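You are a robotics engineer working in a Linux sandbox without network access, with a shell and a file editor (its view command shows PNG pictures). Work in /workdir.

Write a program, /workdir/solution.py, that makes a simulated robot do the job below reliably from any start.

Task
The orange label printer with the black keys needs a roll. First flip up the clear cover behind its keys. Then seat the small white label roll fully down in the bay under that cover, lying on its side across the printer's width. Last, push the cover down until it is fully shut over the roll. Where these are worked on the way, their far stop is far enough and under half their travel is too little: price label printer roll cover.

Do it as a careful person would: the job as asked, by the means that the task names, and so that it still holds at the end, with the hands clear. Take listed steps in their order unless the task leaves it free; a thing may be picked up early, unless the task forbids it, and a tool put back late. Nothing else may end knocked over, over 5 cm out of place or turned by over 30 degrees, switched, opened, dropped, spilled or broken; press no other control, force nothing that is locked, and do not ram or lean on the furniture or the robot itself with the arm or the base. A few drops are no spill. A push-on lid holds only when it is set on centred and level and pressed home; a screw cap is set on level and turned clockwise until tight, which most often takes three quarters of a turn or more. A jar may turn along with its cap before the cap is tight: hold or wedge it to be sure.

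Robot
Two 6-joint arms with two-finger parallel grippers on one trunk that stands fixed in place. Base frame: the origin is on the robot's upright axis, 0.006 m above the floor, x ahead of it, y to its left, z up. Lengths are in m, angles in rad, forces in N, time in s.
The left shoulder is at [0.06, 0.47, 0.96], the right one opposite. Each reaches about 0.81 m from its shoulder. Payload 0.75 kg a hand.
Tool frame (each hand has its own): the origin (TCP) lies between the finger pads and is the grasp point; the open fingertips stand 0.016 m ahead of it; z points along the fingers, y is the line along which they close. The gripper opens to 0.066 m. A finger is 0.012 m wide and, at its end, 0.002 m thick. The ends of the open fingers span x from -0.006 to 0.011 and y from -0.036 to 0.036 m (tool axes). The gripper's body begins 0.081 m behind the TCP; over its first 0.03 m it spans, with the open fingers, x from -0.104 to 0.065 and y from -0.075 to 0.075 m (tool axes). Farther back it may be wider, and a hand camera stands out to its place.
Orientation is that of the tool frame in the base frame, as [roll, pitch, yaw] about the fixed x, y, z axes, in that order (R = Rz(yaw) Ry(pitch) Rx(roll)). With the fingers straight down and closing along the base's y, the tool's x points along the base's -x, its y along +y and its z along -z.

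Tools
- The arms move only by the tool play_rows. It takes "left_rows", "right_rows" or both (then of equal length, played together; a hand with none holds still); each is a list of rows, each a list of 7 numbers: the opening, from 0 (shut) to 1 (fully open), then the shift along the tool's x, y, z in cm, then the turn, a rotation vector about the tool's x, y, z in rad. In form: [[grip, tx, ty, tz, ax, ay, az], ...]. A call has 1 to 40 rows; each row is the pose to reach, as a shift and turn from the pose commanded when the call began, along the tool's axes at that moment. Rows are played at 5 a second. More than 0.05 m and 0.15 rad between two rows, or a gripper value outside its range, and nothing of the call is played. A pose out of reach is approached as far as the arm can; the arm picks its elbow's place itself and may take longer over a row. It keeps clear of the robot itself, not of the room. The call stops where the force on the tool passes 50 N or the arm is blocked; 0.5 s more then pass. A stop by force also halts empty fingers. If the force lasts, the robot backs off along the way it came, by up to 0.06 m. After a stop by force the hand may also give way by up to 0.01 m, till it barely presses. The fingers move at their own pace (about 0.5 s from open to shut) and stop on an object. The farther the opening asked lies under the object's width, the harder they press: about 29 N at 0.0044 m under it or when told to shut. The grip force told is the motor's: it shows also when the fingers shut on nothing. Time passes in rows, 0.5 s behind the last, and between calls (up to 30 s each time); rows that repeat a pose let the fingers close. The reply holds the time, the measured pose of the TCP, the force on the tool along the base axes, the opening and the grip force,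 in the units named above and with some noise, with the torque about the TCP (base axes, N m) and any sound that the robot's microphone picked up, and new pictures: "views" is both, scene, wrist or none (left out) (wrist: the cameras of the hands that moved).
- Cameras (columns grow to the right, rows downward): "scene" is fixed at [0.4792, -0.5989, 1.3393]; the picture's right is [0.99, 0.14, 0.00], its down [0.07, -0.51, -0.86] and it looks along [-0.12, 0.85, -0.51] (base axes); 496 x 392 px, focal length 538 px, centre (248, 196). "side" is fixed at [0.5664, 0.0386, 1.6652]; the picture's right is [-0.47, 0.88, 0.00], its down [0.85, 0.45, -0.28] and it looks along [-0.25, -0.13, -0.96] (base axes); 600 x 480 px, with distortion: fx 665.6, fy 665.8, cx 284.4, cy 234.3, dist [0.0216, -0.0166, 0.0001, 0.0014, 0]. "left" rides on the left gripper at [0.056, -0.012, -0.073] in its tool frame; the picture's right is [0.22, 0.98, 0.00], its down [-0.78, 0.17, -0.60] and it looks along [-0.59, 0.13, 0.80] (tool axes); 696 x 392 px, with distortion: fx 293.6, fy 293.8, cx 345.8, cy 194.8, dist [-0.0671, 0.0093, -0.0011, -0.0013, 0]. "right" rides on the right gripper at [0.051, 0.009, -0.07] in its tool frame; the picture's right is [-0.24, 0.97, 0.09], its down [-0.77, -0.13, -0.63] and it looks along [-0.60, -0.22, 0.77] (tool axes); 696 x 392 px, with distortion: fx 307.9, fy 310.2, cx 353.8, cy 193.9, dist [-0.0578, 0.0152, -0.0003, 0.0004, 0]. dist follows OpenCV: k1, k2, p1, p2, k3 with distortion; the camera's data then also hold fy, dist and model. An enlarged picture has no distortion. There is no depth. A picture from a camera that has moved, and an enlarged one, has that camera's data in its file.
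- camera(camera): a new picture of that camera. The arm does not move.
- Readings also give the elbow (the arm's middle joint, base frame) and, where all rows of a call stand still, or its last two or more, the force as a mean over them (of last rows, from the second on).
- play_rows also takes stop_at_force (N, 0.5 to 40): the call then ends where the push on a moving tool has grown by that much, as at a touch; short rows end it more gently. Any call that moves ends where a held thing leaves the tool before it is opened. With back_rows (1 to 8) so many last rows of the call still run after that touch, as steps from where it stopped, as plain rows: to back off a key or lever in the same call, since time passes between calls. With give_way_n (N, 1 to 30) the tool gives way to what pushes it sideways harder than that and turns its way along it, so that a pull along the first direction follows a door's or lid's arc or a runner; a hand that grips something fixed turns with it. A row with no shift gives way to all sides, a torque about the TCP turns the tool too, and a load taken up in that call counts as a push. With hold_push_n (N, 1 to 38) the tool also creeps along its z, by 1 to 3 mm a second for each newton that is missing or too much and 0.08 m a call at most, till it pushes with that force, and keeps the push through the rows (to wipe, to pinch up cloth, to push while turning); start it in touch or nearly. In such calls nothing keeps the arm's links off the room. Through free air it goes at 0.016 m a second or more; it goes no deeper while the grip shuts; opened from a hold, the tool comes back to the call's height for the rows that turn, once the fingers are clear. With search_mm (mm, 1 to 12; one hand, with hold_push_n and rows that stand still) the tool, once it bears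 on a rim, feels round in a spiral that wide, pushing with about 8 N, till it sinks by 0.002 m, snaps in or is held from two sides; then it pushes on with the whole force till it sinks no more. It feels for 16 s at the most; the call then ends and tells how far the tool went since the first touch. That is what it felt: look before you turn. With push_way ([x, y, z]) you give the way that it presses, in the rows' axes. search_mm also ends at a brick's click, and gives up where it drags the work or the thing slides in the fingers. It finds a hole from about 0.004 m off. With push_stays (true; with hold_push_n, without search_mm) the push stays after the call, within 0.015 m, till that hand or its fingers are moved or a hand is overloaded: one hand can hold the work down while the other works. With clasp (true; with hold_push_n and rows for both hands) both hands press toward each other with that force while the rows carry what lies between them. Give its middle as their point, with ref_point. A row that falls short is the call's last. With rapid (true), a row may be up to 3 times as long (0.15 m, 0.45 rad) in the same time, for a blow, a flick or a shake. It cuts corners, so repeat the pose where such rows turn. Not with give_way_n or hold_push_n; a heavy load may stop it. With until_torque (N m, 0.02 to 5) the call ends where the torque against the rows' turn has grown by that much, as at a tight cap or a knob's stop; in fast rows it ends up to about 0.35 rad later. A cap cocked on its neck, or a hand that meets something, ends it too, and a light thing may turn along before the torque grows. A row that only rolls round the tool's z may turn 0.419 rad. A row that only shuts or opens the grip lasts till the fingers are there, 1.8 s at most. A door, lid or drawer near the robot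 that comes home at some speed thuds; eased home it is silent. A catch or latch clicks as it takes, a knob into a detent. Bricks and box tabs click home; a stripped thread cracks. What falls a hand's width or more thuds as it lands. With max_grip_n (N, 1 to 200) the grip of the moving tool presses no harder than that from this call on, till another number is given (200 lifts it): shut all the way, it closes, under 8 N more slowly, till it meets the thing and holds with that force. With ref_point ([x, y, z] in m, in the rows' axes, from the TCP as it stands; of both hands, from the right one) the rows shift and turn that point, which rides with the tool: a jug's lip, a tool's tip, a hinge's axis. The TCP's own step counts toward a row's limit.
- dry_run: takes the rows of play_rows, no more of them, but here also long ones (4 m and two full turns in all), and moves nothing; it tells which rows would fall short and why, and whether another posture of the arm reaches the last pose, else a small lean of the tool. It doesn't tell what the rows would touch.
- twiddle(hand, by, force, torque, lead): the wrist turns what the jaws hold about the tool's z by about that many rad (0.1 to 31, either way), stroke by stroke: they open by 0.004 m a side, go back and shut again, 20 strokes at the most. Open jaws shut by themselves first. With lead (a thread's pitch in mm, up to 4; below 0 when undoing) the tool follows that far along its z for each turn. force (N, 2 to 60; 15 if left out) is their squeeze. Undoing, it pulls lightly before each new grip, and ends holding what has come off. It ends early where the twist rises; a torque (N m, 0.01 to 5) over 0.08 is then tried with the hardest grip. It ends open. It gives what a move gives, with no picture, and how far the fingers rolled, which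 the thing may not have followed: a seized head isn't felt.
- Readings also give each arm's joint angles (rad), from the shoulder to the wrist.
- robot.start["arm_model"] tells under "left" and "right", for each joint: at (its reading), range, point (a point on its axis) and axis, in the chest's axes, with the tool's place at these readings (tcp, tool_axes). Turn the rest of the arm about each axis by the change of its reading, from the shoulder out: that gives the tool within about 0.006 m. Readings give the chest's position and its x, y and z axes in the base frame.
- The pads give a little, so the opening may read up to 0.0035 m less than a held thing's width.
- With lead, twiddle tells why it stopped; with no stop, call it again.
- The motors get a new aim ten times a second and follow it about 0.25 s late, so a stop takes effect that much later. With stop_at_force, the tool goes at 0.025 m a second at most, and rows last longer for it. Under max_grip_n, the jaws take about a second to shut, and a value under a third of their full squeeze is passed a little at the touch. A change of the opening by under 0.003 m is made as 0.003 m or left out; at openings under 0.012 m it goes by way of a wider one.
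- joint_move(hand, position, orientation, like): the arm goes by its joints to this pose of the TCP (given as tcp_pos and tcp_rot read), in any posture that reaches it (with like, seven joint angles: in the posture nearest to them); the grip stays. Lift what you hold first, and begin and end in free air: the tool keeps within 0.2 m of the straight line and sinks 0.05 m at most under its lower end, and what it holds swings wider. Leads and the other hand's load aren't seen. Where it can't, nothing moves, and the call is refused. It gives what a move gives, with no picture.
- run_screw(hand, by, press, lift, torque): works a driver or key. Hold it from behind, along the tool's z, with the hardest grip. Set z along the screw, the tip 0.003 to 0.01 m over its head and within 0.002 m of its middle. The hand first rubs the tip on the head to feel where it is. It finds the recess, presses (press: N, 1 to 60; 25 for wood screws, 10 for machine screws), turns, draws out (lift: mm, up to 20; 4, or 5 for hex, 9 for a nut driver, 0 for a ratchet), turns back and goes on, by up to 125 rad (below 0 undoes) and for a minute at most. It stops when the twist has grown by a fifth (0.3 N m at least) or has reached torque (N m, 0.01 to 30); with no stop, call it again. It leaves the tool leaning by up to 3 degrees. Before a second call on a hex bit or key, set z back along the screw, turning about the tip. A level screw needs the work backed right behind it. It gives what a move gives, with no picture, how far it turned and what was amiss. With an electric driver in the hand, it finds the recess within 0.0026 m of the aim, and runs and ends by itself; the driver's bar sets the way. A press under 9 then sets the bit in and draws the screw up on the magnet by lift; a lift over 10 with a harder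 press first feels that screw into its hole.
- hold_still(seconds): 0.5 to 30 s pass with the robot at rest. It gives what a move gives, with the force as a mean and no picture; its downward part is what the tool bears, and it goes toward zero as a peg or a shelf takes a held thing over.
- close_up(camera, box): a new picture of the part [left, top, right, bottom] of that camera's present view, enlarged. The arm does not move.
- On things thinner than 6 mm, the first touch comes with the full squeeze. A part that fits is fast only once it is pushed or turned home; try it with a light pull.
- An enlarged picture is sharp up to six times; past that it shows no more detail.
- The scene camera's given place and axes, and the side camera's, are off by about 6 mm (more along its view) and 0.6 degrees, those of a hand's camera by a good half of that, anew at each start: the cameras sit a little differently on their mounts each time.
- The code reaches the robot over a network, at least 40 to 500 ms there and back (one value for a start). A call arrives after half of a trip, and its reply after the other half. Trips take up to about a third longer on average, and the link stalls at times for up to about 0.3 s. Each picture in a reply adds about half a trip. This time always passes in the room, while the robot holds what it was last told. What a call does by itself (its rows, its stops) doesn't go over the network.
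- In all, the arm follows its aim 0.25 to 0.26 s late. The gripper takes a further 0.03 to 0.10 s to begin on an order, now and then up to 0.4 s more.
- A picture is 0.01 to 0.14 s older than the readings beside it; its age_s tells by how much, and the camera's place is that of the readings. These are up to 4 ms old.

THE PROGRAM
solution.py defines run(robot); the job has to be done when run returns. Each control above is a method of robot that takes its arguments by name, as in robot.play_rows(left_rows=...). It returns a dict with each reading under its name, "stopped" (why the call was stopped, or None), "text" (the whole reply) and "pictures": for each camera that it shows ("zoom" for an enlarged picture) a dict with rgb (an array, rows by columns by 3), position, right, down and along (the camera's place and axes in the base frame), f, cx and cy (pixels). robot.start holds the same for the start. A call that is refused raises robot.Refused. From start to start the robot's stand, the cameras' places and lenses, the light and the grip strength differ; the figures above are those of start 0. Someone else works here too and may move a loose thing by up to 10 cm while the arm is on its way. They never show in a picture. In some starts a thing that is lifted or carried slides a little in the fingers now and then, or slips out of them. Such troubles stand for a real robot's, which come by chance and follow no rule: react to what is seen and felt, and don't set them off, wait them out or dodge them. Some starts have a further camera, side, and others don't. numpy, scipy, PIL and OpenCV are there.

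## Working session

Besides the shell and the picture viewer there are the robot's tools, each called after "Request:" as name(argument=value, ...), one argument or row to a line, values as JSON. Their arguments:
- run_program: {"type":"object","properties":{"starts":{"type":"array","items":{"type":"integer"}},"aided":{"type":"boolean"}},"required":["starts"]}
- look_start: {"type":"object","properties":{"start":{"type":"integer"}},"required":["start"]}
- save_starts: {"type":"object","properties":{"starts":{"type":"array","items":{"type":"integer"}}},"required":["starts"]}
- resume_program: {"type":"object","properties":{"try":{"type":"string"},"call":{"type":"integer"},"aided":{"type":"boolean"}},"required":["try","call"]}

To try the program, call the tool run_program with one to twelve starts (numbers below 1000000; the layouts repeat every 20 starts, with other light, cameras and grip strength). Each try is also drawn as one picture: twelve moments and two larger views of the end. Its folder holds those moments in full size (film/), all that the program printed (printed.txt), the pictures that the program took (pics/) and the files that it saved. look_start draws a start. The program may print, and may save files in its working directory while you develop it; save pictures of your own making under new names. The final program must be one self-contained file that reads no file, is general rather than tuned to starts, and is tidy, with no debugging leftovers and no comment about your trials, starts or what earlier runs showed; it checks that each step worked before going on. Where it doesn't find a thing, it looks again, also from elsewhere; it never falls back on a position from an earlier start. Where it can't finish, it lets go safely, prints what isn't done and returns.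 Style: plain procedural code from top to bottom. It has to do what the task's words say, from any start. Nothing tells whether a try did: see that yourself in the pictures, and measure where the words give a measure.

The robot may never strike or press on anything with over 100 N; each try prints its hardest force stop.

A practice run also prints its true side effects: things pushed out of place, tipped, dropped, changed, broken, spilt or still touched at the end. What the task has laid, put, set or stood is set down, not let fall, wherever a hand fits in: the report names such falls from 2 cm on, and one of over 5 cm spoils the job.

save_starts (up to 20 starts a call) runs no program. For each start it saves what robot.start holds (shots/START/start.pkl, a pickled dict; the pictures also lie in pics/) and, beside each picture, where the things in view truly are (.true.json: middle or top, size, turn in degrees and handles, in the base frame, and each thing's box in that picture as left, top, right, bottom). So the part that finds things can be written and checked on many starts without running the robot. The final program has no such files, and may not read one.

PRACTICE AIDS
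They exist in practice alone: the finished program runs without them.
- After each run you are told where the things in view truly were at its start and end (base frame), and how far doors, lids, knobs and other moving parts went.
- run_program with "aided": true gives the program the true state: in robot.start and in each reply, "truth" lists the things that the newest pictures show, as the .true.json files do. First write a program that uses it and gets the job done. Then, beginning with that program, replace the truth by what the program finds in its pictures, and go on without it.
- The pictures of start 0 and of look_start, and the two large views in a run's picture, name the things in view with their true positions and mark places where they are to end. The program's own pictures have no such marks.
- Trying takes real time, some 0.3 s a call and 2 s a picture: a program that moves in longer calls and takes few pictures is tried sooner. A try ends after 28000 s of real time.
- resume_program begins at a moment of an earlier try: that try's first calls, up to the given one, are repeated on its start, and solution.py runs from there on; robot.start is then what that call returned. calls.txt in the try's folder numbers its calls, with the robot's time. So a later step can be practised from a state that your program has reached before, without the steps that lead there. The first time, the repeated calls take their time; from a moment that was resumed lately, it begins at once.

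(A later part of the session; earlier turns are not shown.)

View /workdir/runs/021_start8162/film.png

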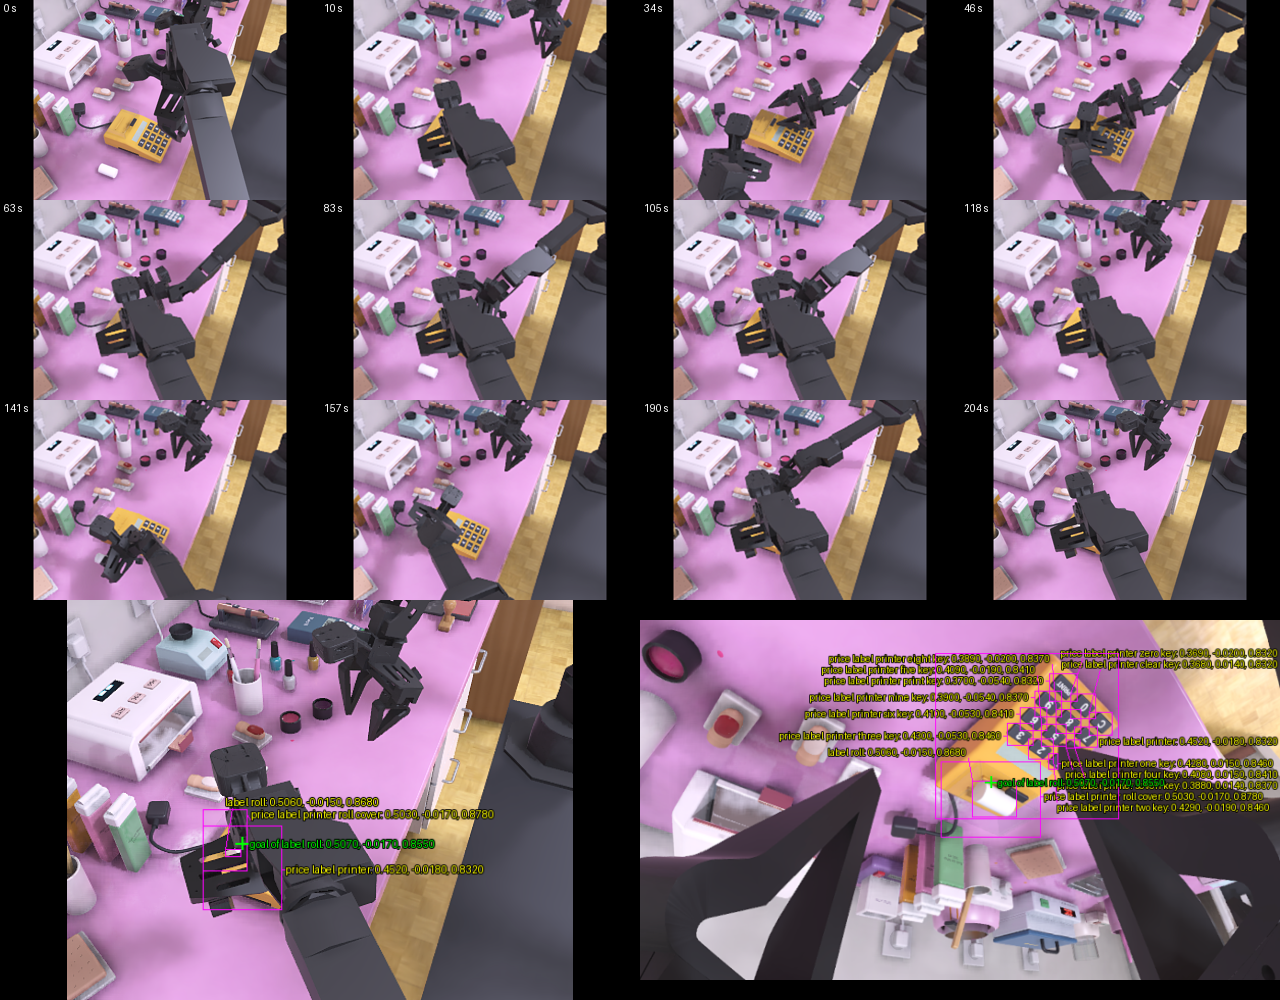

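Request:
run_program(
  starts=[271832,58213,904574,36915,742096,125637,610458,47779],
  aided=false,
)

```text
start 271832: the program ran to its end; ended at 153 s after 74 calls; force stops 0; side effects: none; picture: runs/022_start271832/film.png
truly, at the start (base frame, m): price label printer roll cover middle [0.48, -0.079, 0.879], turned to -0.0 degrees (shut 0.0, open 90.0); label roll middle [0.479, 0.063, 0.818], turned -96.0 degrees; label printer's roll bay top [0.484, -0.08, 0.855], turned -96.0 degrees; price label printer clear key middle [0.351, -0.031, 0.832], slid to -0.0 (shut 0.0, open 0.002); price label printer seven key middle [0.371, -0.033, 0.837], slid to -0.0 (shut 0.0, open 0.002); price label printer nine key middle [0.363, -0.101, 0.837], slid to -0.0 (shut 0.0, open 0.002); price label printer six key middle [0.383, -0.103, 0.842], slid to -0.0 (shut 0.0, open 0.002); price label printer print key middle [0.343, -0.099, 0.832], slid to -0.0 (shut 0.0, open 0.002); price label printer four key middle [0.39, -0.036, 0.842], slid to -0.0 (shut 0.0, open 0.002); price label printer three key middle [0.403, -0.105, 0.847], slid to -0.0 (shut 0.0, open 0.002); price label printer one key middle [0.41, -0.038, 0.847], slid to -0.0 (shut 0.0, open 0.002); price label printer zero key middle [0.347, -0.065, 0.832], slid to -0.0 (shut 0.0, open 0.002); price label printer eight key middle [0.367, -0.067, 0.837], slid to -0.0 (shut 0.0, open 0.002); price label printer five key middle [0.387, -0.069, 0.842], slid to -0.0 (shut 0.0, open 0.002); price label printer two key middle [0.407, -0.071, 0.847], slid to -0.0 (shut 0.0, open 0.002); price label printer middle [0.43, -0.074, 0.833], turned -96.0 degrees
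truly, at the end (base frame, m): price label printer roll cover middle [0.479, -0.078, 0.879], turned to -0.0 degrees (shut 0.0, open 90.0); label roll middle [0.485, -0.074, 0.869], turned 174.0 degrees; label printer's roll bay top [0.483, -0.078, 0.855], turned -96.0 degrees; price label printer six key middle [0.382, -0.103, 0.842], slid to -0.0 (shut 0.0, open 0.002); price label printer three key middle [0.402, -0.105, 0.847], slid to -0.0 (shut 0.0, open 0.002); price label printer nine key middle [0.363, -0.101, 0.837], slid to -0.0 (shut 0.0, open 0.002); price label printer four key middle [0.389, -0.035, 0.842], slid to -0.0 (shut 0.0, open 0.002); price label printer one key middle [0.409, -0.037, 0.847], slid to -0.0 (shut 0.0, open 0.002); price label printer seven key middle [0.369, -0.033, 0.837], slid to -0.0 (shut 0.0, open 0.002); price label printer print key middle [0.343, -0.099, 0.832], slid to -0.0 (shut 0.0, open 0.002); price label printer clear key middle [0.349, -0.031, 0.832], slid to -0.0 (shut 0.0, open 0.002); price label printer five key middle [0.386, -0.069, 0.842], slid to -0.0 (shut 0.0, open 0.002); price label printer two key middle [0.406, -0.071, 0.847], slid to -0.0 (shut 0.0, open 0.002); price label printer eight key middle [0.366, -0.067, 0.837], slid to -0.0 (shut 0.0, open 0.002); price label printer zero key middle [0.346, -0.065, 0.832], slid to -0.0 (shut 0.0, open 0.002); price label printer middle [0.429, -0.073, 0.833], turned -96.0 degrees
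truly, parts that move: price label printer roll cover turns from 0 (shut) to 90 (open) degrees: -0 at the start, -0 to 90 on the way, -0 at the end; price label printer clear key slides from 0 (shut) to 2 (open) mm: -0 at the start, -0 to -0 on the way, -0 at the end; price label printer seven key slides from 0 (shut) to 2 (open) mm: -0 at the start, -0 to -0 on the way, -0 at the end; price label printer nine key slides from 0 (shut) to 2 (open) mm: -0 at the start, -0 to -0 on the way, -0 at the end; price label printer six key slides from 0 (shut) to 2 (open) mm: -0 at the start, -0 to -0 on the way, -0 at the end; price label printer print key slides from 0 (shut) to 2 (open) mm: -0 at the start, -0 to -0 on the way, -0 at the end; price label printer four key slides from 0 (shut) to 2 (open) mm: -0 at the start, -0 to -0 on the way, -0 at the end; price label printer three key slides from 0 (shut) to 2 (open) mm: -0 at the start, -0 to -0 on the way, -0 at the end
Done: the roll lies in its bay and the cover is shut.

start 58213: the program ran to its end; ended at 149 s after 75 calls; force stops 0; side effects: none; picture: runs/022_start58213/film.png
truly, at the start (base frame, m): price label printer roll cover middle [0.431, -0.072, 0.87], turned to -0.0 degrees (shut 0.0, open 90.0); label roll middle [0.408, 0.068, 0.81], turned -87.0 degrees; label printer's roll bay top [0.436, -0.072, 0.846], turned -87.0 degrees; price label printer three key middle [0.359, -0.11, 0.838], slid to -0.0 (shut 0.0, open 0.002); price label printer six key middle [0.339, -0.111, 0.833], slid to -0.0 (shut 0.0, open 0.002); price label printer nine key middle [0.32, -0.112, 0.829], slid to -0.0 (shut 0.0, open 0.002); price label printer two key middle [0.358, -0.076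, 0.838], slid to -0.0 (shut 0.0, open 0.002); price label printer five key middle [0.338, -0.077, 0.833], slid to -0.0 (shut 0.0, open 0.002); price label printer print key middle [0.3, -0.113, 0.824], slid to -0.0 (shut 0.0, open 0.002); price label printer eight key middle [0.318, -0.078, 0.829], slid to -0.0 (shut 0.0, open 0.002); price label printer zero key middle [0.298, -0.079, 0.824], slid to -0.0 (shut 0.0, open 0.002); price label printer one key middle [0.356, -0.042, 0.838], slid to -0.0 (shut 0.0, open 0.002); price label printer four key middle [0.336, -0.043, 0.833], slid to -0.0 (shut 0.0, open 0.002); price label printer seven key middle [0.316, -0.044, 0.829], slid to -0.0 (shut 0.0, open 0.002); price label printer clear key middle [0.296, -0.045, 0.824], slid to -0.0 (shut 0.0, open 0.002); price label printer middle [0.381, -0.075, 0.824], turned -87.0 degrees
truly, at the end (base frame, m): price label printer roll cover middle [0.431, -0.072, 0.87], turned to -0.0 degrees (shut 0.0, open 90.0); label roll middle [0.436, -0.068, 0.86], turned -177.0 degrees; label printer's roll bay top [0.435, -0.072, 0.846], turned -87.0 degrees; price label printer six key middle [0.339, -0.111, 0.833], slid to -0.0 (shut 0.0, open 0.002); price label printer three key middle [0.359, -0.11, 0.838], slid to -0.0 (shut 0.0, open 0.002); price label printer nine key middle [0.319, -0.112, 0.829], slid to -0.0 (shut 0.0, open 0.002); price label printer four key middle [0.335, -0.043, 0.833], slid to -0.0 (shut 0.0, open 0.002); price label printer one key middle [0.355, -0.042, 0.838], slid to -0.0 (shut 0.0, open 0.002); price label printer seven key middle [0.315, -0.044, 0.829], slid to -0.0 (shut 0.0, open 0.002); price label printer print key middle [0.299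, -0.113, 0.824], slid to -0.0 (shut 0.0, open 0.002); price label printer clear key middle [0.296, -0.046, 0.824], slid to -0.0 (shut 0.0, open 0.002); price label printer five key middle [0.337, -0.077, 0.833], slid to -0.0 (shut 0.0, open 0.002); price label printer two key middle [0.357, -0.076, 0.838], slid to -0.0 (shut 0.0, open 0.002); price label printer eight key middle [0.317, -0.078, 0.829], slid to -0.0 (shut 0.0, open 0.002); price label printer zero key middle [0.297, -0.079, 0.824], slid to -0.0 (shut 0.0, open 0.002); price label printer middle [0.38, -0.075, 0.824], turned -87.0 degrees
truly, parts that move: price label printer roll cover turns from 0 (shut) to 90 (open) degrees: -0 at the start, -0 to 90 on the way, -0 at the end; price label printer three key slides from 0 (shut) to 2 (open) mm: -0 at the start, -0 to -0 on the way, -0 at the end; price label printer six key slides from 0 (shut) to 2 (open) mm: -0 at the start, -0 to -0 on the way, -0 at the end; price label printer nine key slides from 0 (shut) to 2 (open) mm: -0 at the start, -0 to -0 on the way, -0 at the end; price label printer two key slides from 0 (shut) to 2 (open) mm: -0 at the start, -0 to -0 on the way, -0 at the end; price label printer five key slides from 0 (shut) to 2 (open) mm: -0 at the start, -0 to -0 on the way, -0 at the end; price label printer print key slides from 0 (shut) to 2 (open) mm: -0 at the start, -0 to -0 on the way, -0 at the end; price label printer eight key slides from 0 (shut) to 2 (open) mm: -0 at the start, -0 to -0 on the way, -0 at the end
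Done: the roll lies in its bay and the cover is shut.

start 904574: the program ran to its end; ended at 149 s after 75 calls; force stops 0; side effects: none; picture: runs/022_start904574/film.png
truly, at the start (base frame, m): price label printer roll cover middle [0.5, -0.118, 0.866], turned to -0.0 degrees (shut 0.0, open 90.0); label roll middle [0.496, 0.024, 0.806], turned -95.0 degrees; label printer's roll bay top [0.504, -0.118, 0.842], turned -95.0 degrees; price label printer three key middle [0.423, -0.145, 0.834], slid to -0.0 (shut 0.0, open 0.002); price label printer clear key middle [0.369, -0.072, 0.82], slid to -0.0 (shut 0.0, open 0.002); price label printer six key middle [0.403, -0.144, 0.829], slid to -0.0 (shut 0.0, open 0.002); price label printer seven key middle [0.389, -0.074, 0.824], slid to -0.0 (shut 0.0, open 0.002); price label printer nine key middle [0.383, -0.142, 0.824], slid to -0.0 (shut 0.0, open 0.002); price label printer four key middle [0.409, -0.076, 0.829], slid to -0.0 (shut 0.0, open 0.002); price label printer print key middle [0.364, -0.14, 0.82], slid to -0.0 (shut 0.0, open 0.002); price label printer zero key middle [0.367, -0.106, 0.82], slid to -0.0 (shut 0.0, open 0.002); price label printer one key middle [0.429, -0.078, 0.834], slid to -0.0 (shut 0.0, open 0.002); price label printer eight key middle [0.386, -0.108, 0.824], slid to -0.0 (shut 0.0, open 0.002); price label printer two key middle [0.426, -0.112, 0.834], slid to -0.0 (shut 0.0, open 0.002); price label printer five key middle [0.406, -0.11, 0.829], slid to -0.0 (shut 0.0, open 0.002); price label printer middle [0.449, -0.114, 0.82], turned -95.0 degrees
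truly, at the end (base frame, m): price label printer roll cover middle [0.506, -0.121, 0.866], turned to -0.0 degrees (shut 0.0, open 90.0); label roll middle [0.51, -0.119, 0.856], turned -6.0 degrees; label printer's roll bay top [0.511, -0.121, 0.842], turned -96.0 degrees; price label printer six key middle [0.41, -0.146, 0.829], slid to -0.0 (shut 0.0, open 0.002); price label printer three key middle [0.429, -0.147, 0.834], slid to -0.0 (shut 0.0, open 0.002); price label printer nine key middle [0.39, -0.144, 0.824], slid to -0.0 (shut 0.0, open 0.002); price label printer print key middle [0.37, -0.142, 0.82], slid to -0.0 (shut 0.0, open 0.002); price label printer one key middle [0.436, -0.08, 0.834], slid to -0.0 (shut 0.0, open 0.002); price label printer four key middle [0.416, -0.078, 0.829], slid to -0.0 (shut 0.0, open 0.002); price label printer seven key middle [0.396, -0.076, 0.824], slid to -0.0 (shut 0.0, open 0.002); price label printer clear key middle [0.376, -0.074, 0.82], slid to -0.0 (shut 0.0, open 0.002); price label printer five key middle [0.413, -0.112, 0.829], slid to -0.0 (shut 0.0, open 0.002); price label printer two key middle [0.433, -0.114, 0.834], slid to -0.0 (shut 0.0, open 0.002); price label printer eight key middle [0.393, -0.11, 0.824], slid to -0.0 (shut 0.0, open 0.002); price label printer zero key middle [0.373, -0.108, 0.82], slid to -0.0 (shut 0.0, open 0.002); price label printer middle [0.456, -0.116, 0.82], turned -96.0 degrees
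truly, parts that move: price label printer roll cover turns from 0 (shut) to 90 (open) degrees: -0 at the start, -0 to 88.1 on the way, -0 at the end; price label printer three key slides from 0 (shut) to 2 (open) mm: -0 at the start, -0 to -0 on the way, -0 at the end; price label printer clear key slides from 0 (shut) to 2 (open) mm: -0 at the start, -0 to -0 on the way, -0 at the end; price label printer six key slides from 0 (shut) to 2 (open) mm: -0 at the start, -0 to -0 on the way, -0 at the end; price label printer seven key slides from 0 (shut) to 2 (open) mm: -0 at the start, -0 to -0 on the way, -0 at the end; price label printer nine key slides from 0 (shut) to 2 (open) mm: -0 at the start, -0 to -0 on the way, -0 at the end; price label printer four key slides from 0 (shut) to 2 (open) mm: -0 at the start, -0 to -0 on the way, -0 at the end; price label printer print key slides from 0 (shut) to 2 (open) mm: -0 at the start, -0 to -0 on the way, -0 at the end
Done: the roll lies in its bay and the cover is shut.

start 36915: the program ran to its end; ended at 221 s after 121 calls; force stops 0; side effects: none; picture: runs/022_start36915/film.png
truly, at the start (base frame, m): price label printer roll cover middle [0.438, -0.051, 0.868], turned to -0.0 degrees (shut 0.0, open 90.0); label roll middle [0.428, 0.091, 0.807], turned -92.0 degrees; label printer's roll bay top [0.442, -0.051, 0.844], turned -92.0 degrees; price label printer one key middle [0.366, -0.014, 0.835], slid to -0.0 (shut 0.0, open 0.002); price label printer four key middle [0.346, -0.013, 0.831], slid to -0.0 (shut 0.0, open 0.002); price label printer seven key middle [0.326, -0.012, 0.826], slid to -0.0 (shut 0.0, open 0.002); price label printer clear key middle [0.306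, -0.012, 0.821], slid to -0.0 (shut 0.0, open 0.002); price label printer three key middle [0.363, -0.082, 0.835], slid to -0.0 (shut 0.0, open 0.002); price label printer six key middle [0.343, -0.081, 0.831], slid to -0.0 (shut 0.0, open 0.002); price label printer two key middle [0.364, -0.048, 0.835], slid to -0.0 (shut 0.0, open 0.002); price label printer five key middle [0.344, -0.047, 0.831], slid to -0.0 (shut 0.0, open 0.002); price label printer nine key middle [0.323, -0.08, 0.826], slid to -0.0 (shut 0.0, open 0.002); price label printer eight key middle [0.324, -0.046, 0.826], slid to -0.0 (shut 0.0, open 0.002); price label printer zero key middle [0.304, -0.045, 0.821], slid to -0.0 (shut 0.0, open 0.002); price label printer print key middle [0.303, -0.079, 0.821], slid to -0.0 (shut 0.0, open 0.002); price label printer middle [0.387, -0.049, 0.821], turned -92.0 degrees
truly, at the end (base frame, m): price label printer roll cover middle [0.438, -0.052, 0.868], turned to -0.0 degrees (shut 0.0, open 90.0); label roll middle [0.443, -0.052, 0.857], turned 177.0 degrees; label printer's roll bay top [0.442, -0.052, 0.844], turned -92.0 degrees; price label printer six key middle [0.343, -0.082, 0.831], slid to -0.0 (shut 0.0, open 0.002); price label printer three key middle [0.363, -0.083, 0.835], slid to -0.0 (shut 0.0, open 0.002); price label printer four key middle [0.346, -0.014, 0.831], slid to -0.0 (shut 0.0, open 0.002); price label printer nine key middle [0.323, -0.081, 0.826], slid to -0.0 (shut 0.0, open 0.002); price label printer one key middle [0.366, -0.015, 0.835], slid to -0.0 (shut 0.0, open 0.002); price label printer seven key middle [0.326, -0.013, 0.826], slid to -0.0 (shut 0.0, open 0.002); price label printer print key middle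 [0.303, -0.081, 0.821], slid to -0.0 (shut 0.0, open 0.002); price label printer clear key middle [0.306, -0.013, 0.821], slid to -0.0 (shut 0.0, open 0.002); price label printer five key middle [0.344, -0.048, 0.831], slid to -0.0 (shut 0.0, open 0.002); price label printer two key middle [0.364, -0.049, 0.835], slid to -0.0 (shut 0.0, open 0.002); price label printer eight key middle [0.324, -0.047, 0.826], slid to -0.0 (shut 0.0, open 0.002); price label printer zero key middle [0.304, -0.047, 0.821], slid to -0.0 (shut 0.0, open 0.002); price label printer middle [0.387, -0.05, 0.821], turned -92.0 degrees
truly, parts that move: price label printer roll cover turns from 0 (shut) to 90 (open) degrees: -0 at the start, -0 to 90 on the way, -0 at the end; price label printer one key slides from 0 (shut) to 2 (open) mm: -0 at the start, -0 to -0 on the way, -0 at the end; price label printer four key slides from 0 (shut) to 2 (open) mm: -0 at the start, -0 to -0 on the way, -0 at the end; price label printer seven key slides from 0 (shut) to 2 (open) mm: -0 at the start, -0 to -0 on the way, -0 at the end; price label printer clear key slides from 0 (shut) to 2 (open) mm: -0 at the start, -0 to -0 on the way, -0 at the end; price label printer three key slides from 0 (shut) to 2 (open) mm: -0 at the start, -0 to -0 on the way, -0 at the end; price label printer six key slides from 0 (shut) to 2 (open) mm: -0 at the start, -0 to -0 on the way, -0 at the end; price label printer two key slides from 0 (shut) to 2 (open) mm: -0 at the start, -0 to -0 on the way, -0 at the end
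Done: the roll lies in its bay and the cover is shut.

start 742096: the program ran to its end; ended at 171 s after 91 calls; force stops 0; side effects: none; picture: runs/022_start742096/film.png
truly, at the start (base frame, m): price label printer roll cover middle [0.487, -0.016, 0.867], turned to -0.0 degrees (shut 0.0, open 90.0); label roll middle [0.468, 0.125, 0.807], turned -88.0 degrees; label printer's roll bay top [0.492, -0.016, 0.843], turned -88.0 degrees; price label printer nine key middle [0.375, -0.053, 0.826], slid to -0.0 (shut 0.0, open 0.002); price label printer print key middle [0.355, -0.053, 0.821], slid to -0.0 (shut 0.0, open 0.002); price label printer six key middle [0.395, -0.052, 0.83], slid to -0.0 (shut 0.0, open 0.002); price label printer three key middle [0.415, -0.052, 0.835], slid to -0.0 (shut 0.0, open 0.002); price label printer eight key middle [0.374, -0.019, 0.826], slid to -0.0 (shut 0.0, open 0.002); price label printer zero key middle [0.354, -0.019, 0.821], slid to -0.0 (shut 0.0, open 0.002); price label printer five key middle [0.394, -0.018, 0.83], slid to -0.0 (shut 0.0, open 0.002); price label printer two key middle [0.414, -0.018, 0.835], slid to -0.0 (shut 0.0, open 0.002); price label printer seven key middle [0.373, 0.015, 0.826], slid to -0.0 (shut 0.0, open 0.002); price label printer clear key middle [0.353, 0.015, 0.821], slid to -0.0 (shut 0.0, open 0.002); price label printer four key middle [0.393, 0.016, 0.83], slid to -0.0 (shut 0.0, open 0.002); price label printer one key middle [0.413, 0.016, 0.835], slid to -0.0 (shut 0.0, open 0.002); price label printer middle [0.437, -0.017, 0.821], turned -88.0 degrees
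truly, at the end (base frame, m): price label printer roll cover middle [0.486, -0.018, 0.867], turned to -0.0 degrees (shut 0.0, open 90.0); label roll middle [0.49, -0.014, 0.857], turned 2.0 degrees; label printer's roll bay top [0.49, -0.018, 0.843], turned -88.0 degrees; price label printer six key middle [0.393, -0.055, 0.83], slid to -0.0 (shut 0.0, open 0.002); price label printer three key middle [0.413, -0.054, 0.835], slid to -0.0 (shut 0.0, open 0.002); price label printer nine key middle [0.373, -0.055, 0.826], slid to -0.0 (shut 0.0, open 0.002); price label printer four key middle [0.391, 0.013, 0.83], slid to -0.0 (shut 0.0, open 0.002); price label printer one key middle [0.411, 0.014, 0.835], slid to -0.0 (shut 0.0, open 0.002); price label printer print key middle [0.353, -0.056, 0.821], slid to -0.0 (shut 0.0, open 0.002); price label printer seven key middle [0.371, 0.013, 0.826], slid to -0.0 (shut 0.0, open 0.002); price label printer clear key middle [0.351, 0.012, 0.821], slid to -0.0 (shut 0.0, open 0.002); price label printer five key middle [0.392, -0.021, 0.83], slid to -0.0 (shut 0.0, open 0.002); price label printer two key middle [0.412, -0.02, 0.835], slid to -0.0 (shut 0.0, open 0.002); price label printer eight key middle [0.372, -0.021, 0.826], slid to -0.0 (shut 0.0, open 0.002); price label printer zero key middle [0.352, -0.022, 0.821], slid to -0.0 (shut 0.0, open 0.002); price label printer middle [0.435, -0.02, 0.821], turned -88.0 degrees
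truly, parts that move: price label printer roll cover turns from 0 (shut) to 90 (open) degrees: -0 at the start, -0 to 90 on the way, -0 at the end; price label printer nine key slides from 0 (shut) to 2 (open) mm: -0 at the start, -0 to -0 on the way, -0 at the end; price label printer print key slides from 0 (shut) to 2 (open) mm: -0 at the start, -0 to -0 on the way, -0 at the end; price label printer six key slides from 0 (shut) to 2 (open) mm: -0 at the start, -0 to -0 on the way, -0 at the end; price label printer three key slides from 0 (shut) to 2 (open) mm: -0 at the start, -0 to -0 on the way, -0 at the end; price label printer eight key slides from 0 (shut) to 2 (open) mm: -0 at the start, -0 to -0 on the way, -0 at the end; price label printer zero key slides from 0 (shut) to 2 (open) mm: -0 at the start, -0 to -0 on the way, -0 at the end; price label printer five key slides from 0 (shut) to 2 (open) mm: -0 at the start, -0 to -0 on the way, -0 at the end
Done: the roll lies in its bay and the cover is shut.

start 125637: the program ran to its end; ended at 172 s after 90 calls; force stops 0; side effects: none; picture: runs/022_start125637/film.png
truly, at the start (base frame, m): price label printer roll cover middle [0.428, -0.063, 0.878], turned to -0.0 degrees (shut 0.0, open 90.0); label roll middle [0.42, 0.079, 0.817], turned -93.0 degrees; label printer's roll bay top [0.433, -0.063, 0.854], turned -93.0 degrees; price label printer three key middle [0.353, -0.093, 0.845], slid to -0.0 (shut 0.0, open 0.002); price label printer six key middle [0.333, -0.092, 0.841], slid to -0.0 (shut 0.0, open 0.002); price label printer nine key middle [0.313, -0.091, 0.836], slid to -0.0 (shut 0.0, open 0.002); price label printer two key middle [0.355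, -0.059, 0.845], slid to -0.0 (shut 0.0, open 0.002); price label printer five key middle [0.335, -0.058, 0.841], slid to -0.0 (shut 0.0, open 0.002); price label printer print key middle [0.293, -0.09, 0.831], slid to -0.0 (shut 0.0, open 0.002); price label printer eight key middle [0.315, -0.057, 0.836], slid to -0.0 (shut 0.0, open 0.002); price label printer zero key middle [0.295, -0.056, 0.831], slid to -0.0 (shut 0.0, open 0.002); price label printer one key middle [0.357, -0.025, 0.845], slid to -0.0 (shut 0.0, open 0.002); price label printer four key middle [0.337, -0.024, 0.841], slid to -0.0 (shut 0.0, open 0.002); price label printer middle [0.378, -0.06, 0.831], turned -93.0 degrees; price label printer seven key middle [0.317, -0.023, 0.836], slid to -0.0 (shut 0.0, open 0.002); price label printer clear key middle [0.297, -0.022, 0.831], slid to -0.0 (shut 0.0, open 0.002)
truly, at the end (base frame, m): price label printer roll cover middle [0.43, -0.064, 0.878], turned to -0.0 degrees (shut 0.0, open 90.0); label roll middle [0.436, -0.063, 0.867], turned 177.0 degrees; label printer's roll bay top [0.434, -0.064, 0.854], turned -93.0 degrees; price label printer six key middle [0.335, -0.093, 0.841], slid to -0.0 (shut 0.0, open 0.002); price label printer three key middle [0.355, -0.094, 0.845], slid to -0.0 (shut 0.0, open 0.002); price label printer nine key middle [0.315, -0.092, 0.836], slid to -0.0 (shut 0.0, open 0.002); price label printer four key middle [0.338, -0.026, 0.841], slid to -0.0 (shut 0.0, open 0.002); price label printer one key middle [0.358, -0.026, 0.845], slid to -0.0 (shut 0.0, open 0.002); price label printer seven key middle [0.318, -0.025, 0.836], slid to -0.0 (shut 0.0, open 0.002); price label printer print key middle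 [0.295, -0.091, 0.831], slid to -0.0 (shut 0.0, open 0.002); price label printer clear key middle [0.298, -0.024, 0.831], slid to -0.0 (shut 0.0, open 0.002); price label printer five key middle [0.337, -0.059, 0.841], slid to -0.0 (shut 0.0, open 0.002); price label printer two key middle [0.356, -0.06, 0.845], slid to -0.0 (shut 0.0, open 0.002); price label printer eight key middle [0.317, -0.058, 0.836], slid to -0.0 (shut 0.0, open 0.002); price label printer zero key middle [0.297, -0.058, 0.831], slid to -0.0 (shut 0.0, open 0.002); price label printer middle [0.38, -0.062, 0.831], turned -93.0 degrees
truly, parts that move: price label printer roll cover turns from 0 (shut) to 90 (open) degrees: -0 at the start, -0 to 90 on the way, -0 at the end; price label printer three key slides from 0 (shut) to 2 (open) mm: -0 at the start, -0 to -0 on the way, -0 at the end; price label printer six key slides from 0 (shut) to 2 (open) mm: -0 at the start, -0 to -0 on the way, -0 at the end; price label printer nine key slides from 0 (shut) to 2 (open) mm: -0 at the start, -0 to -0 on the way, -0 at the end; price label printer two key slides from 0 (shut) to 2 (open) mm: -0 at the start, -0 to -0 on the way, -0 at the end; price label printer five key slides from 0 (shut) to 2 (open) mm: -0 at the start, -0 to -0 on the way, -0 at the end; price label printer print key slides from 0 (shut) to 2 (open) mm: -0 at the start, -0 to -0 on the way, -0 at the end; price label printer eight key slides from 0 (shut) to 2 (open) mm: -0 at the start, -0 to -0 on the way, -0 at the end
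Done: the roll lies in its bay and the cover is shut.

start 610458: the program ran to its end; ended at 175 s after 79 calls; force stops 0; side effects: none; picture: runs/022_start610458/film.png
truly, at the start (base frame, m): price label printer roll cover middle [0.483, -0.033, 0.866], turned to -0.0 degrees (shut 0.0, open 90.0); label roll middle [0.466, 0.108, 0.806], turned -89.0 degrees; label printer's roll bay top [0.488, -0.033, 0.842], turned -89.0 degrees; price label printer three key middle [0.41, -0.068, 0.834], slid to -0.0 (shut 0.0, open 0.002); price label printer six key middle [0.39, -0.069, 0.829], slid to -0.0 (shut 0.0, open 0.002); price label printer nine key middle [0.37, -0.069, 0.824], slid to -0.0 (shut 0.0, open 0.002); price label printer print key middle [0.35, -0.069, 0.82], slid to -0.0 (shut 0.0, open 0.002); price label printer two key middle [0.41, -0.034, 0.834], slid to -0.0 (shut 0.0, open 0.002); price label printer five key middle [0.39, -0.035, 0.829], slid to -0.0 (shut 0.0, open 0.002); price label printer eight key middle [0.37, -0.035, 0.824], slid to -0.0 (shut 0.0, open 0.002); price label printer zero key middle [0.35, -0.035, 0.82], slid to -0.0 (shut 0.0, open 0.002); price label printer one key middle [0.409, 0.0, 0.834], slid to -0.0 (shut 0.0, open 0.002); price label printer four key middle [0.389, -0.001, 0.829], slid to -0.0 (shut 0.0, open 0.002); price label printer middle [0.433, -0.034, 0.82], turned -89.0 degrees; price label printer seven key middle [0.369, -0.001, 0.824], slid to -0.0 (shut 0.0, open 0.002); price label printer clear key middle [0.349, -0.001, 0.82], slid to -0.0 (shut 0.0, open 0.002)
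truly, at the end (base frame, m): price label printer roll cover middle [0.483, -0.033, 0.866], turned to -0.0 degrees (shut 0.0, open 90.0); label roll middle [0.488, -0.029, 0.856], turned 1.0 degrees; label printer's roll bay top [0.488, -0.033, 0.842], turned -89.0 degrees; price label printer four key middle [0.389, -0.001, 0.829], slid to -0.0 (shut 0.0, open 0.002); price label printer six key middle [0.39, -0.069, 0.829], slid to -0.0 (shut 0.0, open 0.002); price label printer one key middle [0.409, -0.001, 0.834], slid to -0.0 (shut 0.0, open 0.002); price label printer three key middle [0.41, -0.069, 0.834], slid to -0.0 (shut 0.0, open 0.002); price label printer nine key middle [0.37, -0.069, 0.824], slid to -0.0 (shut 0.0, open 0.002); price label printer seven key middle [0.369, -0.001, 0.824], slid to -0.0 (shut 0.0, open 0.002); price label printer print key middle [0.35, -0.07, 0.82], slid to -0.0 (shut 0.0, open 0.002); price label printer clear key middle [0.349, -0.002, 0.82], slid to -0.0 (shut 0.0, open 0.002); price label printer five key middle [0.39, -0.035, 0.829], slid to -0.0 (shut 0.0, open 0.002); price label printer two key middle [0.41, -0.035, 0.834], slid to -0.0 (shut 0.0, open 0.002); price label printer eight key middle [0.37, -0.035, 0.824], slid to -0.0 (shut 0.0, open 0.002); price label printer zero key middle [0.35, -0.036, 0.82], slid to -0.0 (shut 0.0, open 0.002); price label printer middle [0.433, -0.034, 0.82], turned -89.0 degrees
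truly, parts that move: price label printer roll cover turns from 0 (shut) to 90 (open) degrees: -0 at the start, -0 to 90 on the way, -0 at the end; price label printer three key slides from 0 (shut) to 2 (open) mm: -0 at the start, -0 to -0 on the way, -0 at the end; price label printer six key slides from 0 (shut) to 2 (open) mm: -0 at the start, -0 to -0 on the way, -0 at the end; price label printer nine key slides from 0 (shut) to 2 (open) mm: -0 at the start, -0 to -0 on the way, -0 at the end; price label printer print key slides from 0 (shut) to 2 (open) mm: -0 at the start, -0 to -0 on the way, -0 at the end; price label printer two key slides from 0 (shut) to 2 (open) mm: -0 at the start, -0 to -0 on the way, -0 at the end; price label printer five key slides from 0 (shut) to 2 (open) mm: -0 at the start, -0 to -0 on the way, -0 at the end; price label printer eight key slides from 0 (shut) to 2 (open) mm: -0 at the start, -0 to -0 on the way, -0 at the end
Done: the roll lies in its bay and the cover is shut.

start 47779: the program ran to its end; ended at 141 s after 73 calls; force stops 0; side effects: none; picture: runs/022_start47779/film.png
truly, at the start (base frame, m): price label printer roll cover middle [0.47, -0.019, 0.878], turned to -0.0 degrees (shut 0.0, open 90.0); label roll middle [0.451, 0.122, 0.818], turned -88.0 degrees; label printer's roll bay top [0.474, -0.019, 0.854], turned -89.0 degrees; price label printer print key middle [0.337, -0.056, 0.832], slid to -0.0 (shut 0.0, open 0.002); price label printer nine key middle [0.357, -0.056, 0.836], slid to -0.0 (shut 0.0, open 0.002); price label printer six key middle [0.377, -0.055, 0.841], slid to -0.0 (shut 0.0, open 0.002); price label printer zero key middle [0.336, -0.022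, 0.832], slid to -0.0 (shut 0.0, open 0.002); price label printer eight key middle [0.356, -0.022, 0.836], slid to -0.0 (shut 0.0, open 0.002); price label printer three key middle [0.397, -0.055, 0.846], slid to -0.0 (shut 0.0, open 0.002); price label printer five key middle [0.376, -0.021, 0.841], slid to -0.0 (shut 0.0, open 0.002); price label printer clear key middle [0.335, 0.012, 0.832], slid to -0.0 (shut 0.0, open 0.002); price label printer seven key middle [0.355, 0.012, 0.836], slid to -0.0 (shut 0.0, open 0.002); price label printer two key middle [0.396, -0.021, 0.846], slid to -0.0 (shut 0.0, open 0.002); price label printer four key middle [0.375, 0.013, 0.841], slid to -0.0 (shut 0.0, open 0.002); price label printer one key middle [0.395, 0.013, 0.846], slid to -0.0 (shut 0.0, open 0.002); price label printer middle [0.419, -0.02, 0.832], turned -89.0 degrees
truly, at the end (base frame, m): price label printer roll cover middle [0.469, -0.019, 0.878], turned to -0.0 degrees (shut 0.0, open 90.0); label roll middle [0.475, -0.019, 0.868], turned -179.0 degrees; label printer's roll bay top [0.474, -0.019, 0.854], turned -88.0 degrees; price label printer four key middle [0.374, 0.012, 0.841], slid to -0.0 (shut 0.0, open 0.002); price label printer one key middle [0.394, 0.013, 0.846], slid to -0.0 (shut 0.0, open 0.002); price label printer six key middle [0.376, -0.055, 0.841], slid to -0.0 (shut 0.0, open 0.002); price label printer seven key middle [0.354, 0.012, 0.836], slid to -0.0 (shut 0.0, open 0.002); price label printer three key middle [0.396, -0.055, 0.846], slid to -0.0 (shut 0.0, open 0.002); price label printer nine key middle [0.356, -0.056, 0.836], slid to -0.0 (shut 0.0, open 0.002); price label printer clear key middle [0.334, 0.011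, 0.832], slid to -0.0 (shut 0.0, open 0.002); price label printer print key middle [0.336, -0.057, 0.832], slid to -0.0 (shut 0.0, open 0.002); price label printer five key middle [0.375, -0.022, 0.841], slid to -0.0 (shut 0.0, open 0.002); price label printer two key middle [0.395, -0.021, 0.846], slid to -0.0 (shut 0.0, open 0.002); price label printer eight key middle [0.355, -0.022, 0.836], slid to -0.0 (shut 0.0, open 0.002); price label printer zero key middle [0.335, -0.023, 0.832], slid to -0.0 (shut 0.0, open 0.002); price label printer middle [0.419, -0.02, 0.832], turned -88.0 degrees
truly, parts that move: price label printer roll cover turns from 0 (shut) to 90 (open) degrees: -0 at the start, -0 to 89.8 on the way, -0 at the end; price label printer print key slides from 0 (shut) to 2 (open) mm: -0 at the start, -0 to -0 on the way, -0 at the end; price label printer nine key slides from 0 (shut) to 2 (open) mm: -0 at the start, -0 to -0 on the way, -0 at the end; price label printer six key slides from 0 (shut) to 2 (open) mm: -0 at the start, -0 to -0 on the way, -0 at the end; price label printer zero key slides from 0 (shut) to 2 (open) mm: -0 at the start, -0 to -0 on the way, -0 at the end; price label printer eight key slides from 0 (shut) to 2 (open) mm: -0 at the start, -0 to -0 on the way, -0 at the end; price label printer three key slides from 0 (shut) to 2 (open) mm: -0 at the start, -0 to -0 on the way, -0 at the end; price label printer five key slides from 0 (shut) to 2 (open) mm: -0 at the start, -0 to -0 on the way, -0 at the end
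Done: the roll lies in its bay and the cover is shut.
```

```bash
cd /workdir && cat runs/022_start36915/printed.txt; cut -c1-150 runs/022_start36915/calls.txt | head -130; ls runs/022_start36915/pics | tail -8; ls runs/022_start36915/film; cmp solution.py runs/022_start36915/solution.py && echo same
```

```text
Done: the roll lies in its bay and the cover is shut.
1 1.6 s joint_move
2 2.7 s joint_move
3 2.8 s camera
4 6.0 s play_rows
5 6.0 s camera
6 7.6 s play_rows
7 7.7 s camera
8 9.8 s play_rows
9 9.9 s camera
10 18.1 s play_rows
11 20.1 s play_rows
12 20.1 s camera
13 21.9 s play_rows
14 21.9 s camera
15 23.9 s play_rows
16 27.3 s play_rows
17 27.4 s camera
18 29.5 s play_rows
19 29.6 s camera
20 31.3 s play_rows
21 31.4 s camera
22 33.3 s play_rows
23 35.3 s play_rows
24 37.7 s play_rows
25 39.7 s play_rows
26 41.8 s play_rows
27 44.8 s play_rows
28 50.4 s play_rows
29 53.2 s play_rows
30 61.4 s play_rows
31 61.4 s camera
32 64.8 s play_rows
33 64.9 s camera
34 66.7 s play_rows
35 68.6 s play_rows
36 73.8 s play_rows
37 76.8 s play_rows
38 80.0 s play_rows
39 80.1 s camera
40 81.7 s play_rows
41 81.7 s camera
42 84.8 s play_rows
43 87.0 s play_rows
44 87.1 s camera
45 88.8 s play_rows
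46 88.9 s camera
47 90.8 s play_rows
48 92.6 s play_rows
49 94.1 s play_rows
50 95.5 s play_rows
51 97.9 s play_rows
52 98.0 s camera
53 102.8 s play_rows
54 102.9 s camera
55 105.0 s play_rows
56 105.1 s camera
57 105.3 s camera
58 107.2 s play_rows
59 108.6 s play_rows
60 110.0 s play_rows
61 112.3 s play_rows
62 113.9 s play_rows
63 116.9 s play_rows
64 117.0 s camera
65 118.7 s play_rows
66 118.8 s camera
67 121.3 s play_rows
68 121.4 s camera
69 123.2 s play_rows
70 127.0 s play_rows
71 134.5 s play_rows
72 135.6 s play_rows
73 136.8 s play_rows
74 138.2 s play_rows
75 139.3 s play_rows
76 141.5 s play_rows
77 144.9 s play_rows
78 145.0 s camera
79 148.0 s play_rows
80 148.0 s camera
81 149.8 s play_rows
82 153.2 s play_rows
83 157.2 s play_rows
84 158.6 s play_rows
85 159.7 s play_rows
86 161.1 s play_rows
87 162.5 s play_rows
88 163.7 s play_rows
89 165.8 s play_rows
90 169.3 s play_rows
91 169.3 s camera
92 172.3 s play_rows
93 172.4 s camera
94 174.1 s play_rows
95 177.5 s play_rows
96 181.3 s play_rows
97 182.7 s play_rows
98 183.8 s play_rows
99 185.0 s play_rows
100 186.2 s play_rows
101 187.3 s play_rows
102 188.5 s play_rows
103 190.7 s play_rows
104 194.1 s play_rows
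105 194.1 s camera
106 197.1 s play_rows
107 197.2 s camera
108 198.9 s play_rows
109 202.3 s play_rows
110 206.3 s play_rows
111 207.6 s play_rows
112 208.8 s play_rows
113 210.0 s play_rows
114 211.3 s play_rows
115 212.4 s play_rows
116 213.6 s play_rows
117 214.8 s play_rows
118 216.9 s play_rows
119 220.3 s play_rows
120 220.4 s camera
121 220.6 s camera
130_right.json
130_right.png
132_right.json
132_right.png
147_right.json
147_right.png
148_right.json
148_right.png
00_0s.png
01_18s.png
02_30s.png
03_50s.png
04_74s.png
05_87s.png
06_105s.png
07_119s.png
08_145s.png
09_172s.png
10_194s.png
11_221s.png
same
```

View /workdir/runs/022_start36915/film.png

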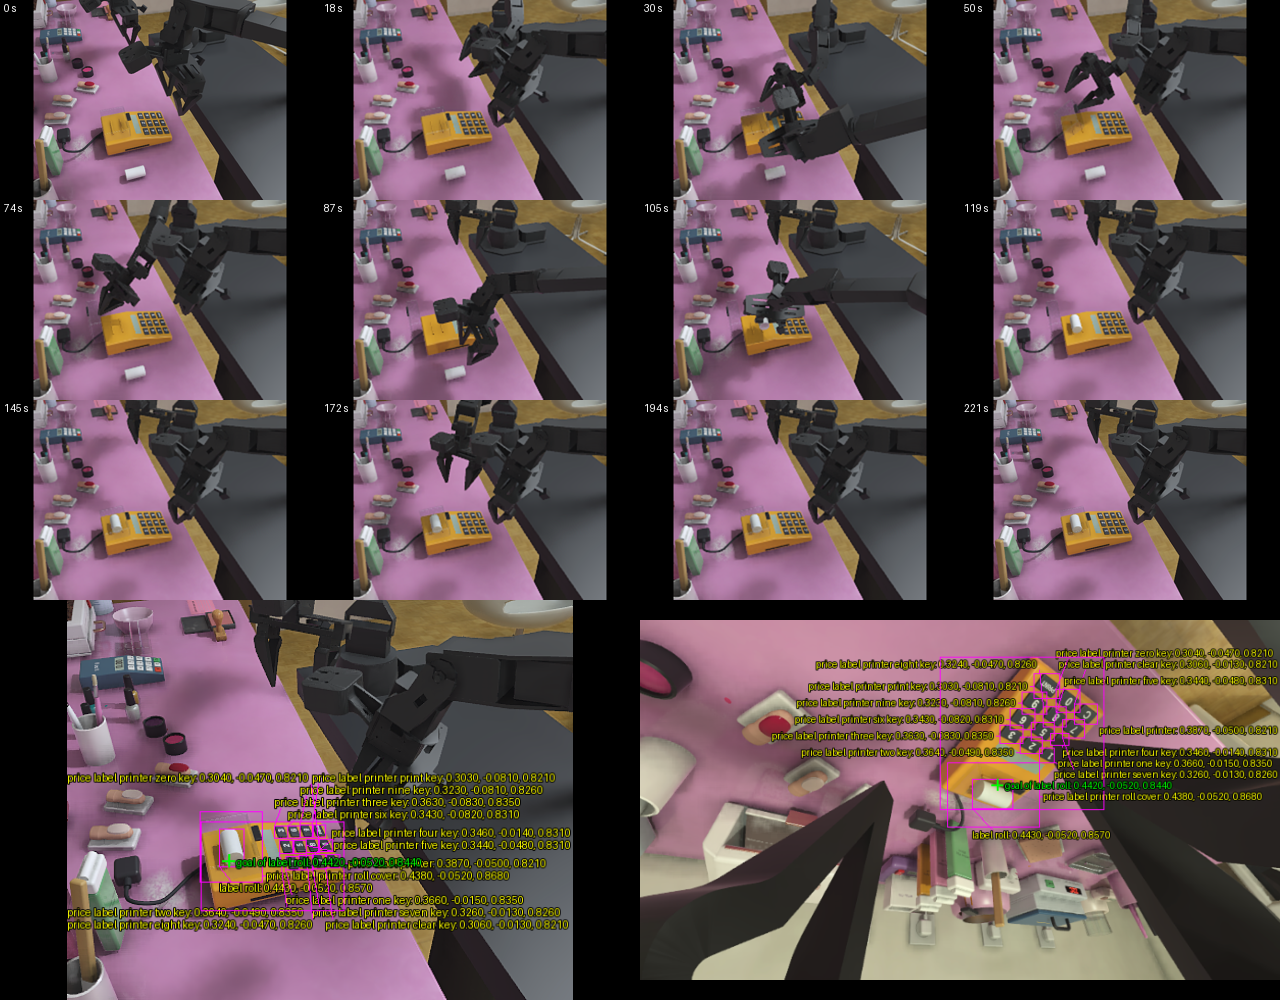

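```bash
cd /workdir && grep -n "^def " solution.py | tail -45
```

```text
563:def move(job, arm, *goals, pace=0.02, touching=False):
587:def distance_to(job, arm, goal):
591:def settle(job, arm, goal):
599:def press(job, arm, force, part=FINGERTIP):
609:def set_grip(job, arm, width):
614:def hand_rotation(yaw, pitch, lean=0):
619:def hand_at(rotation, place, part=FINGERTIP):
624:def shifted(tool, x=0.0, y=0.0, z=0.0):
628:def backed_off(tool, distance):
632:def awkwardness(job, arm, tool, opening):
648:def look(job, arm):
658:def reconcile(job, arm, view):
679:def sight(job, arm):
694:def approach(job, arm, goal, within):
704:def views_of_printer(job):
715:def find_printer(job):
733:def lookout(arm):
738:def survey(job, arm):
749:def all_views(job, *arms):
756:def cover_angle(job):
765:def find_roll(job):
778:def refit_roll(job, arm, roll, spread, swing):
788:def unlatch_cover(job, angle):
825:def swing_cover_up(job, angle, beyond):
838:def push_cover_down(job, angle, deeper, force):
859:def grasp_pose(roll, yaw, pitch, lean):
868:def seat_pose(arm, held, lean):
876:def best_lean(job, arm, held):
882:def plan_grasp(job, roll):
900:def pick_roll(job, roll):
929:def holds_roll(arm):
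933:def check_hold(job, arm):
943:def set_down(job, arm, tool):
954:def seat_roll(job, arm):
966:def is_seated(roll):
971:def roll_shows_in_bay(job):
979:def locate_printer(job, attempt):
991:def open_cover(job, attempt):
1002:def load_roll(job, attempt):
1023:def shut_cover(job, attempt):
1030:def withdraw(job):
1046:def leave_off(job, attempt):
1055:def work_at(job, step):
1070:def get_ready(robot):
1087:def run(robot):
```

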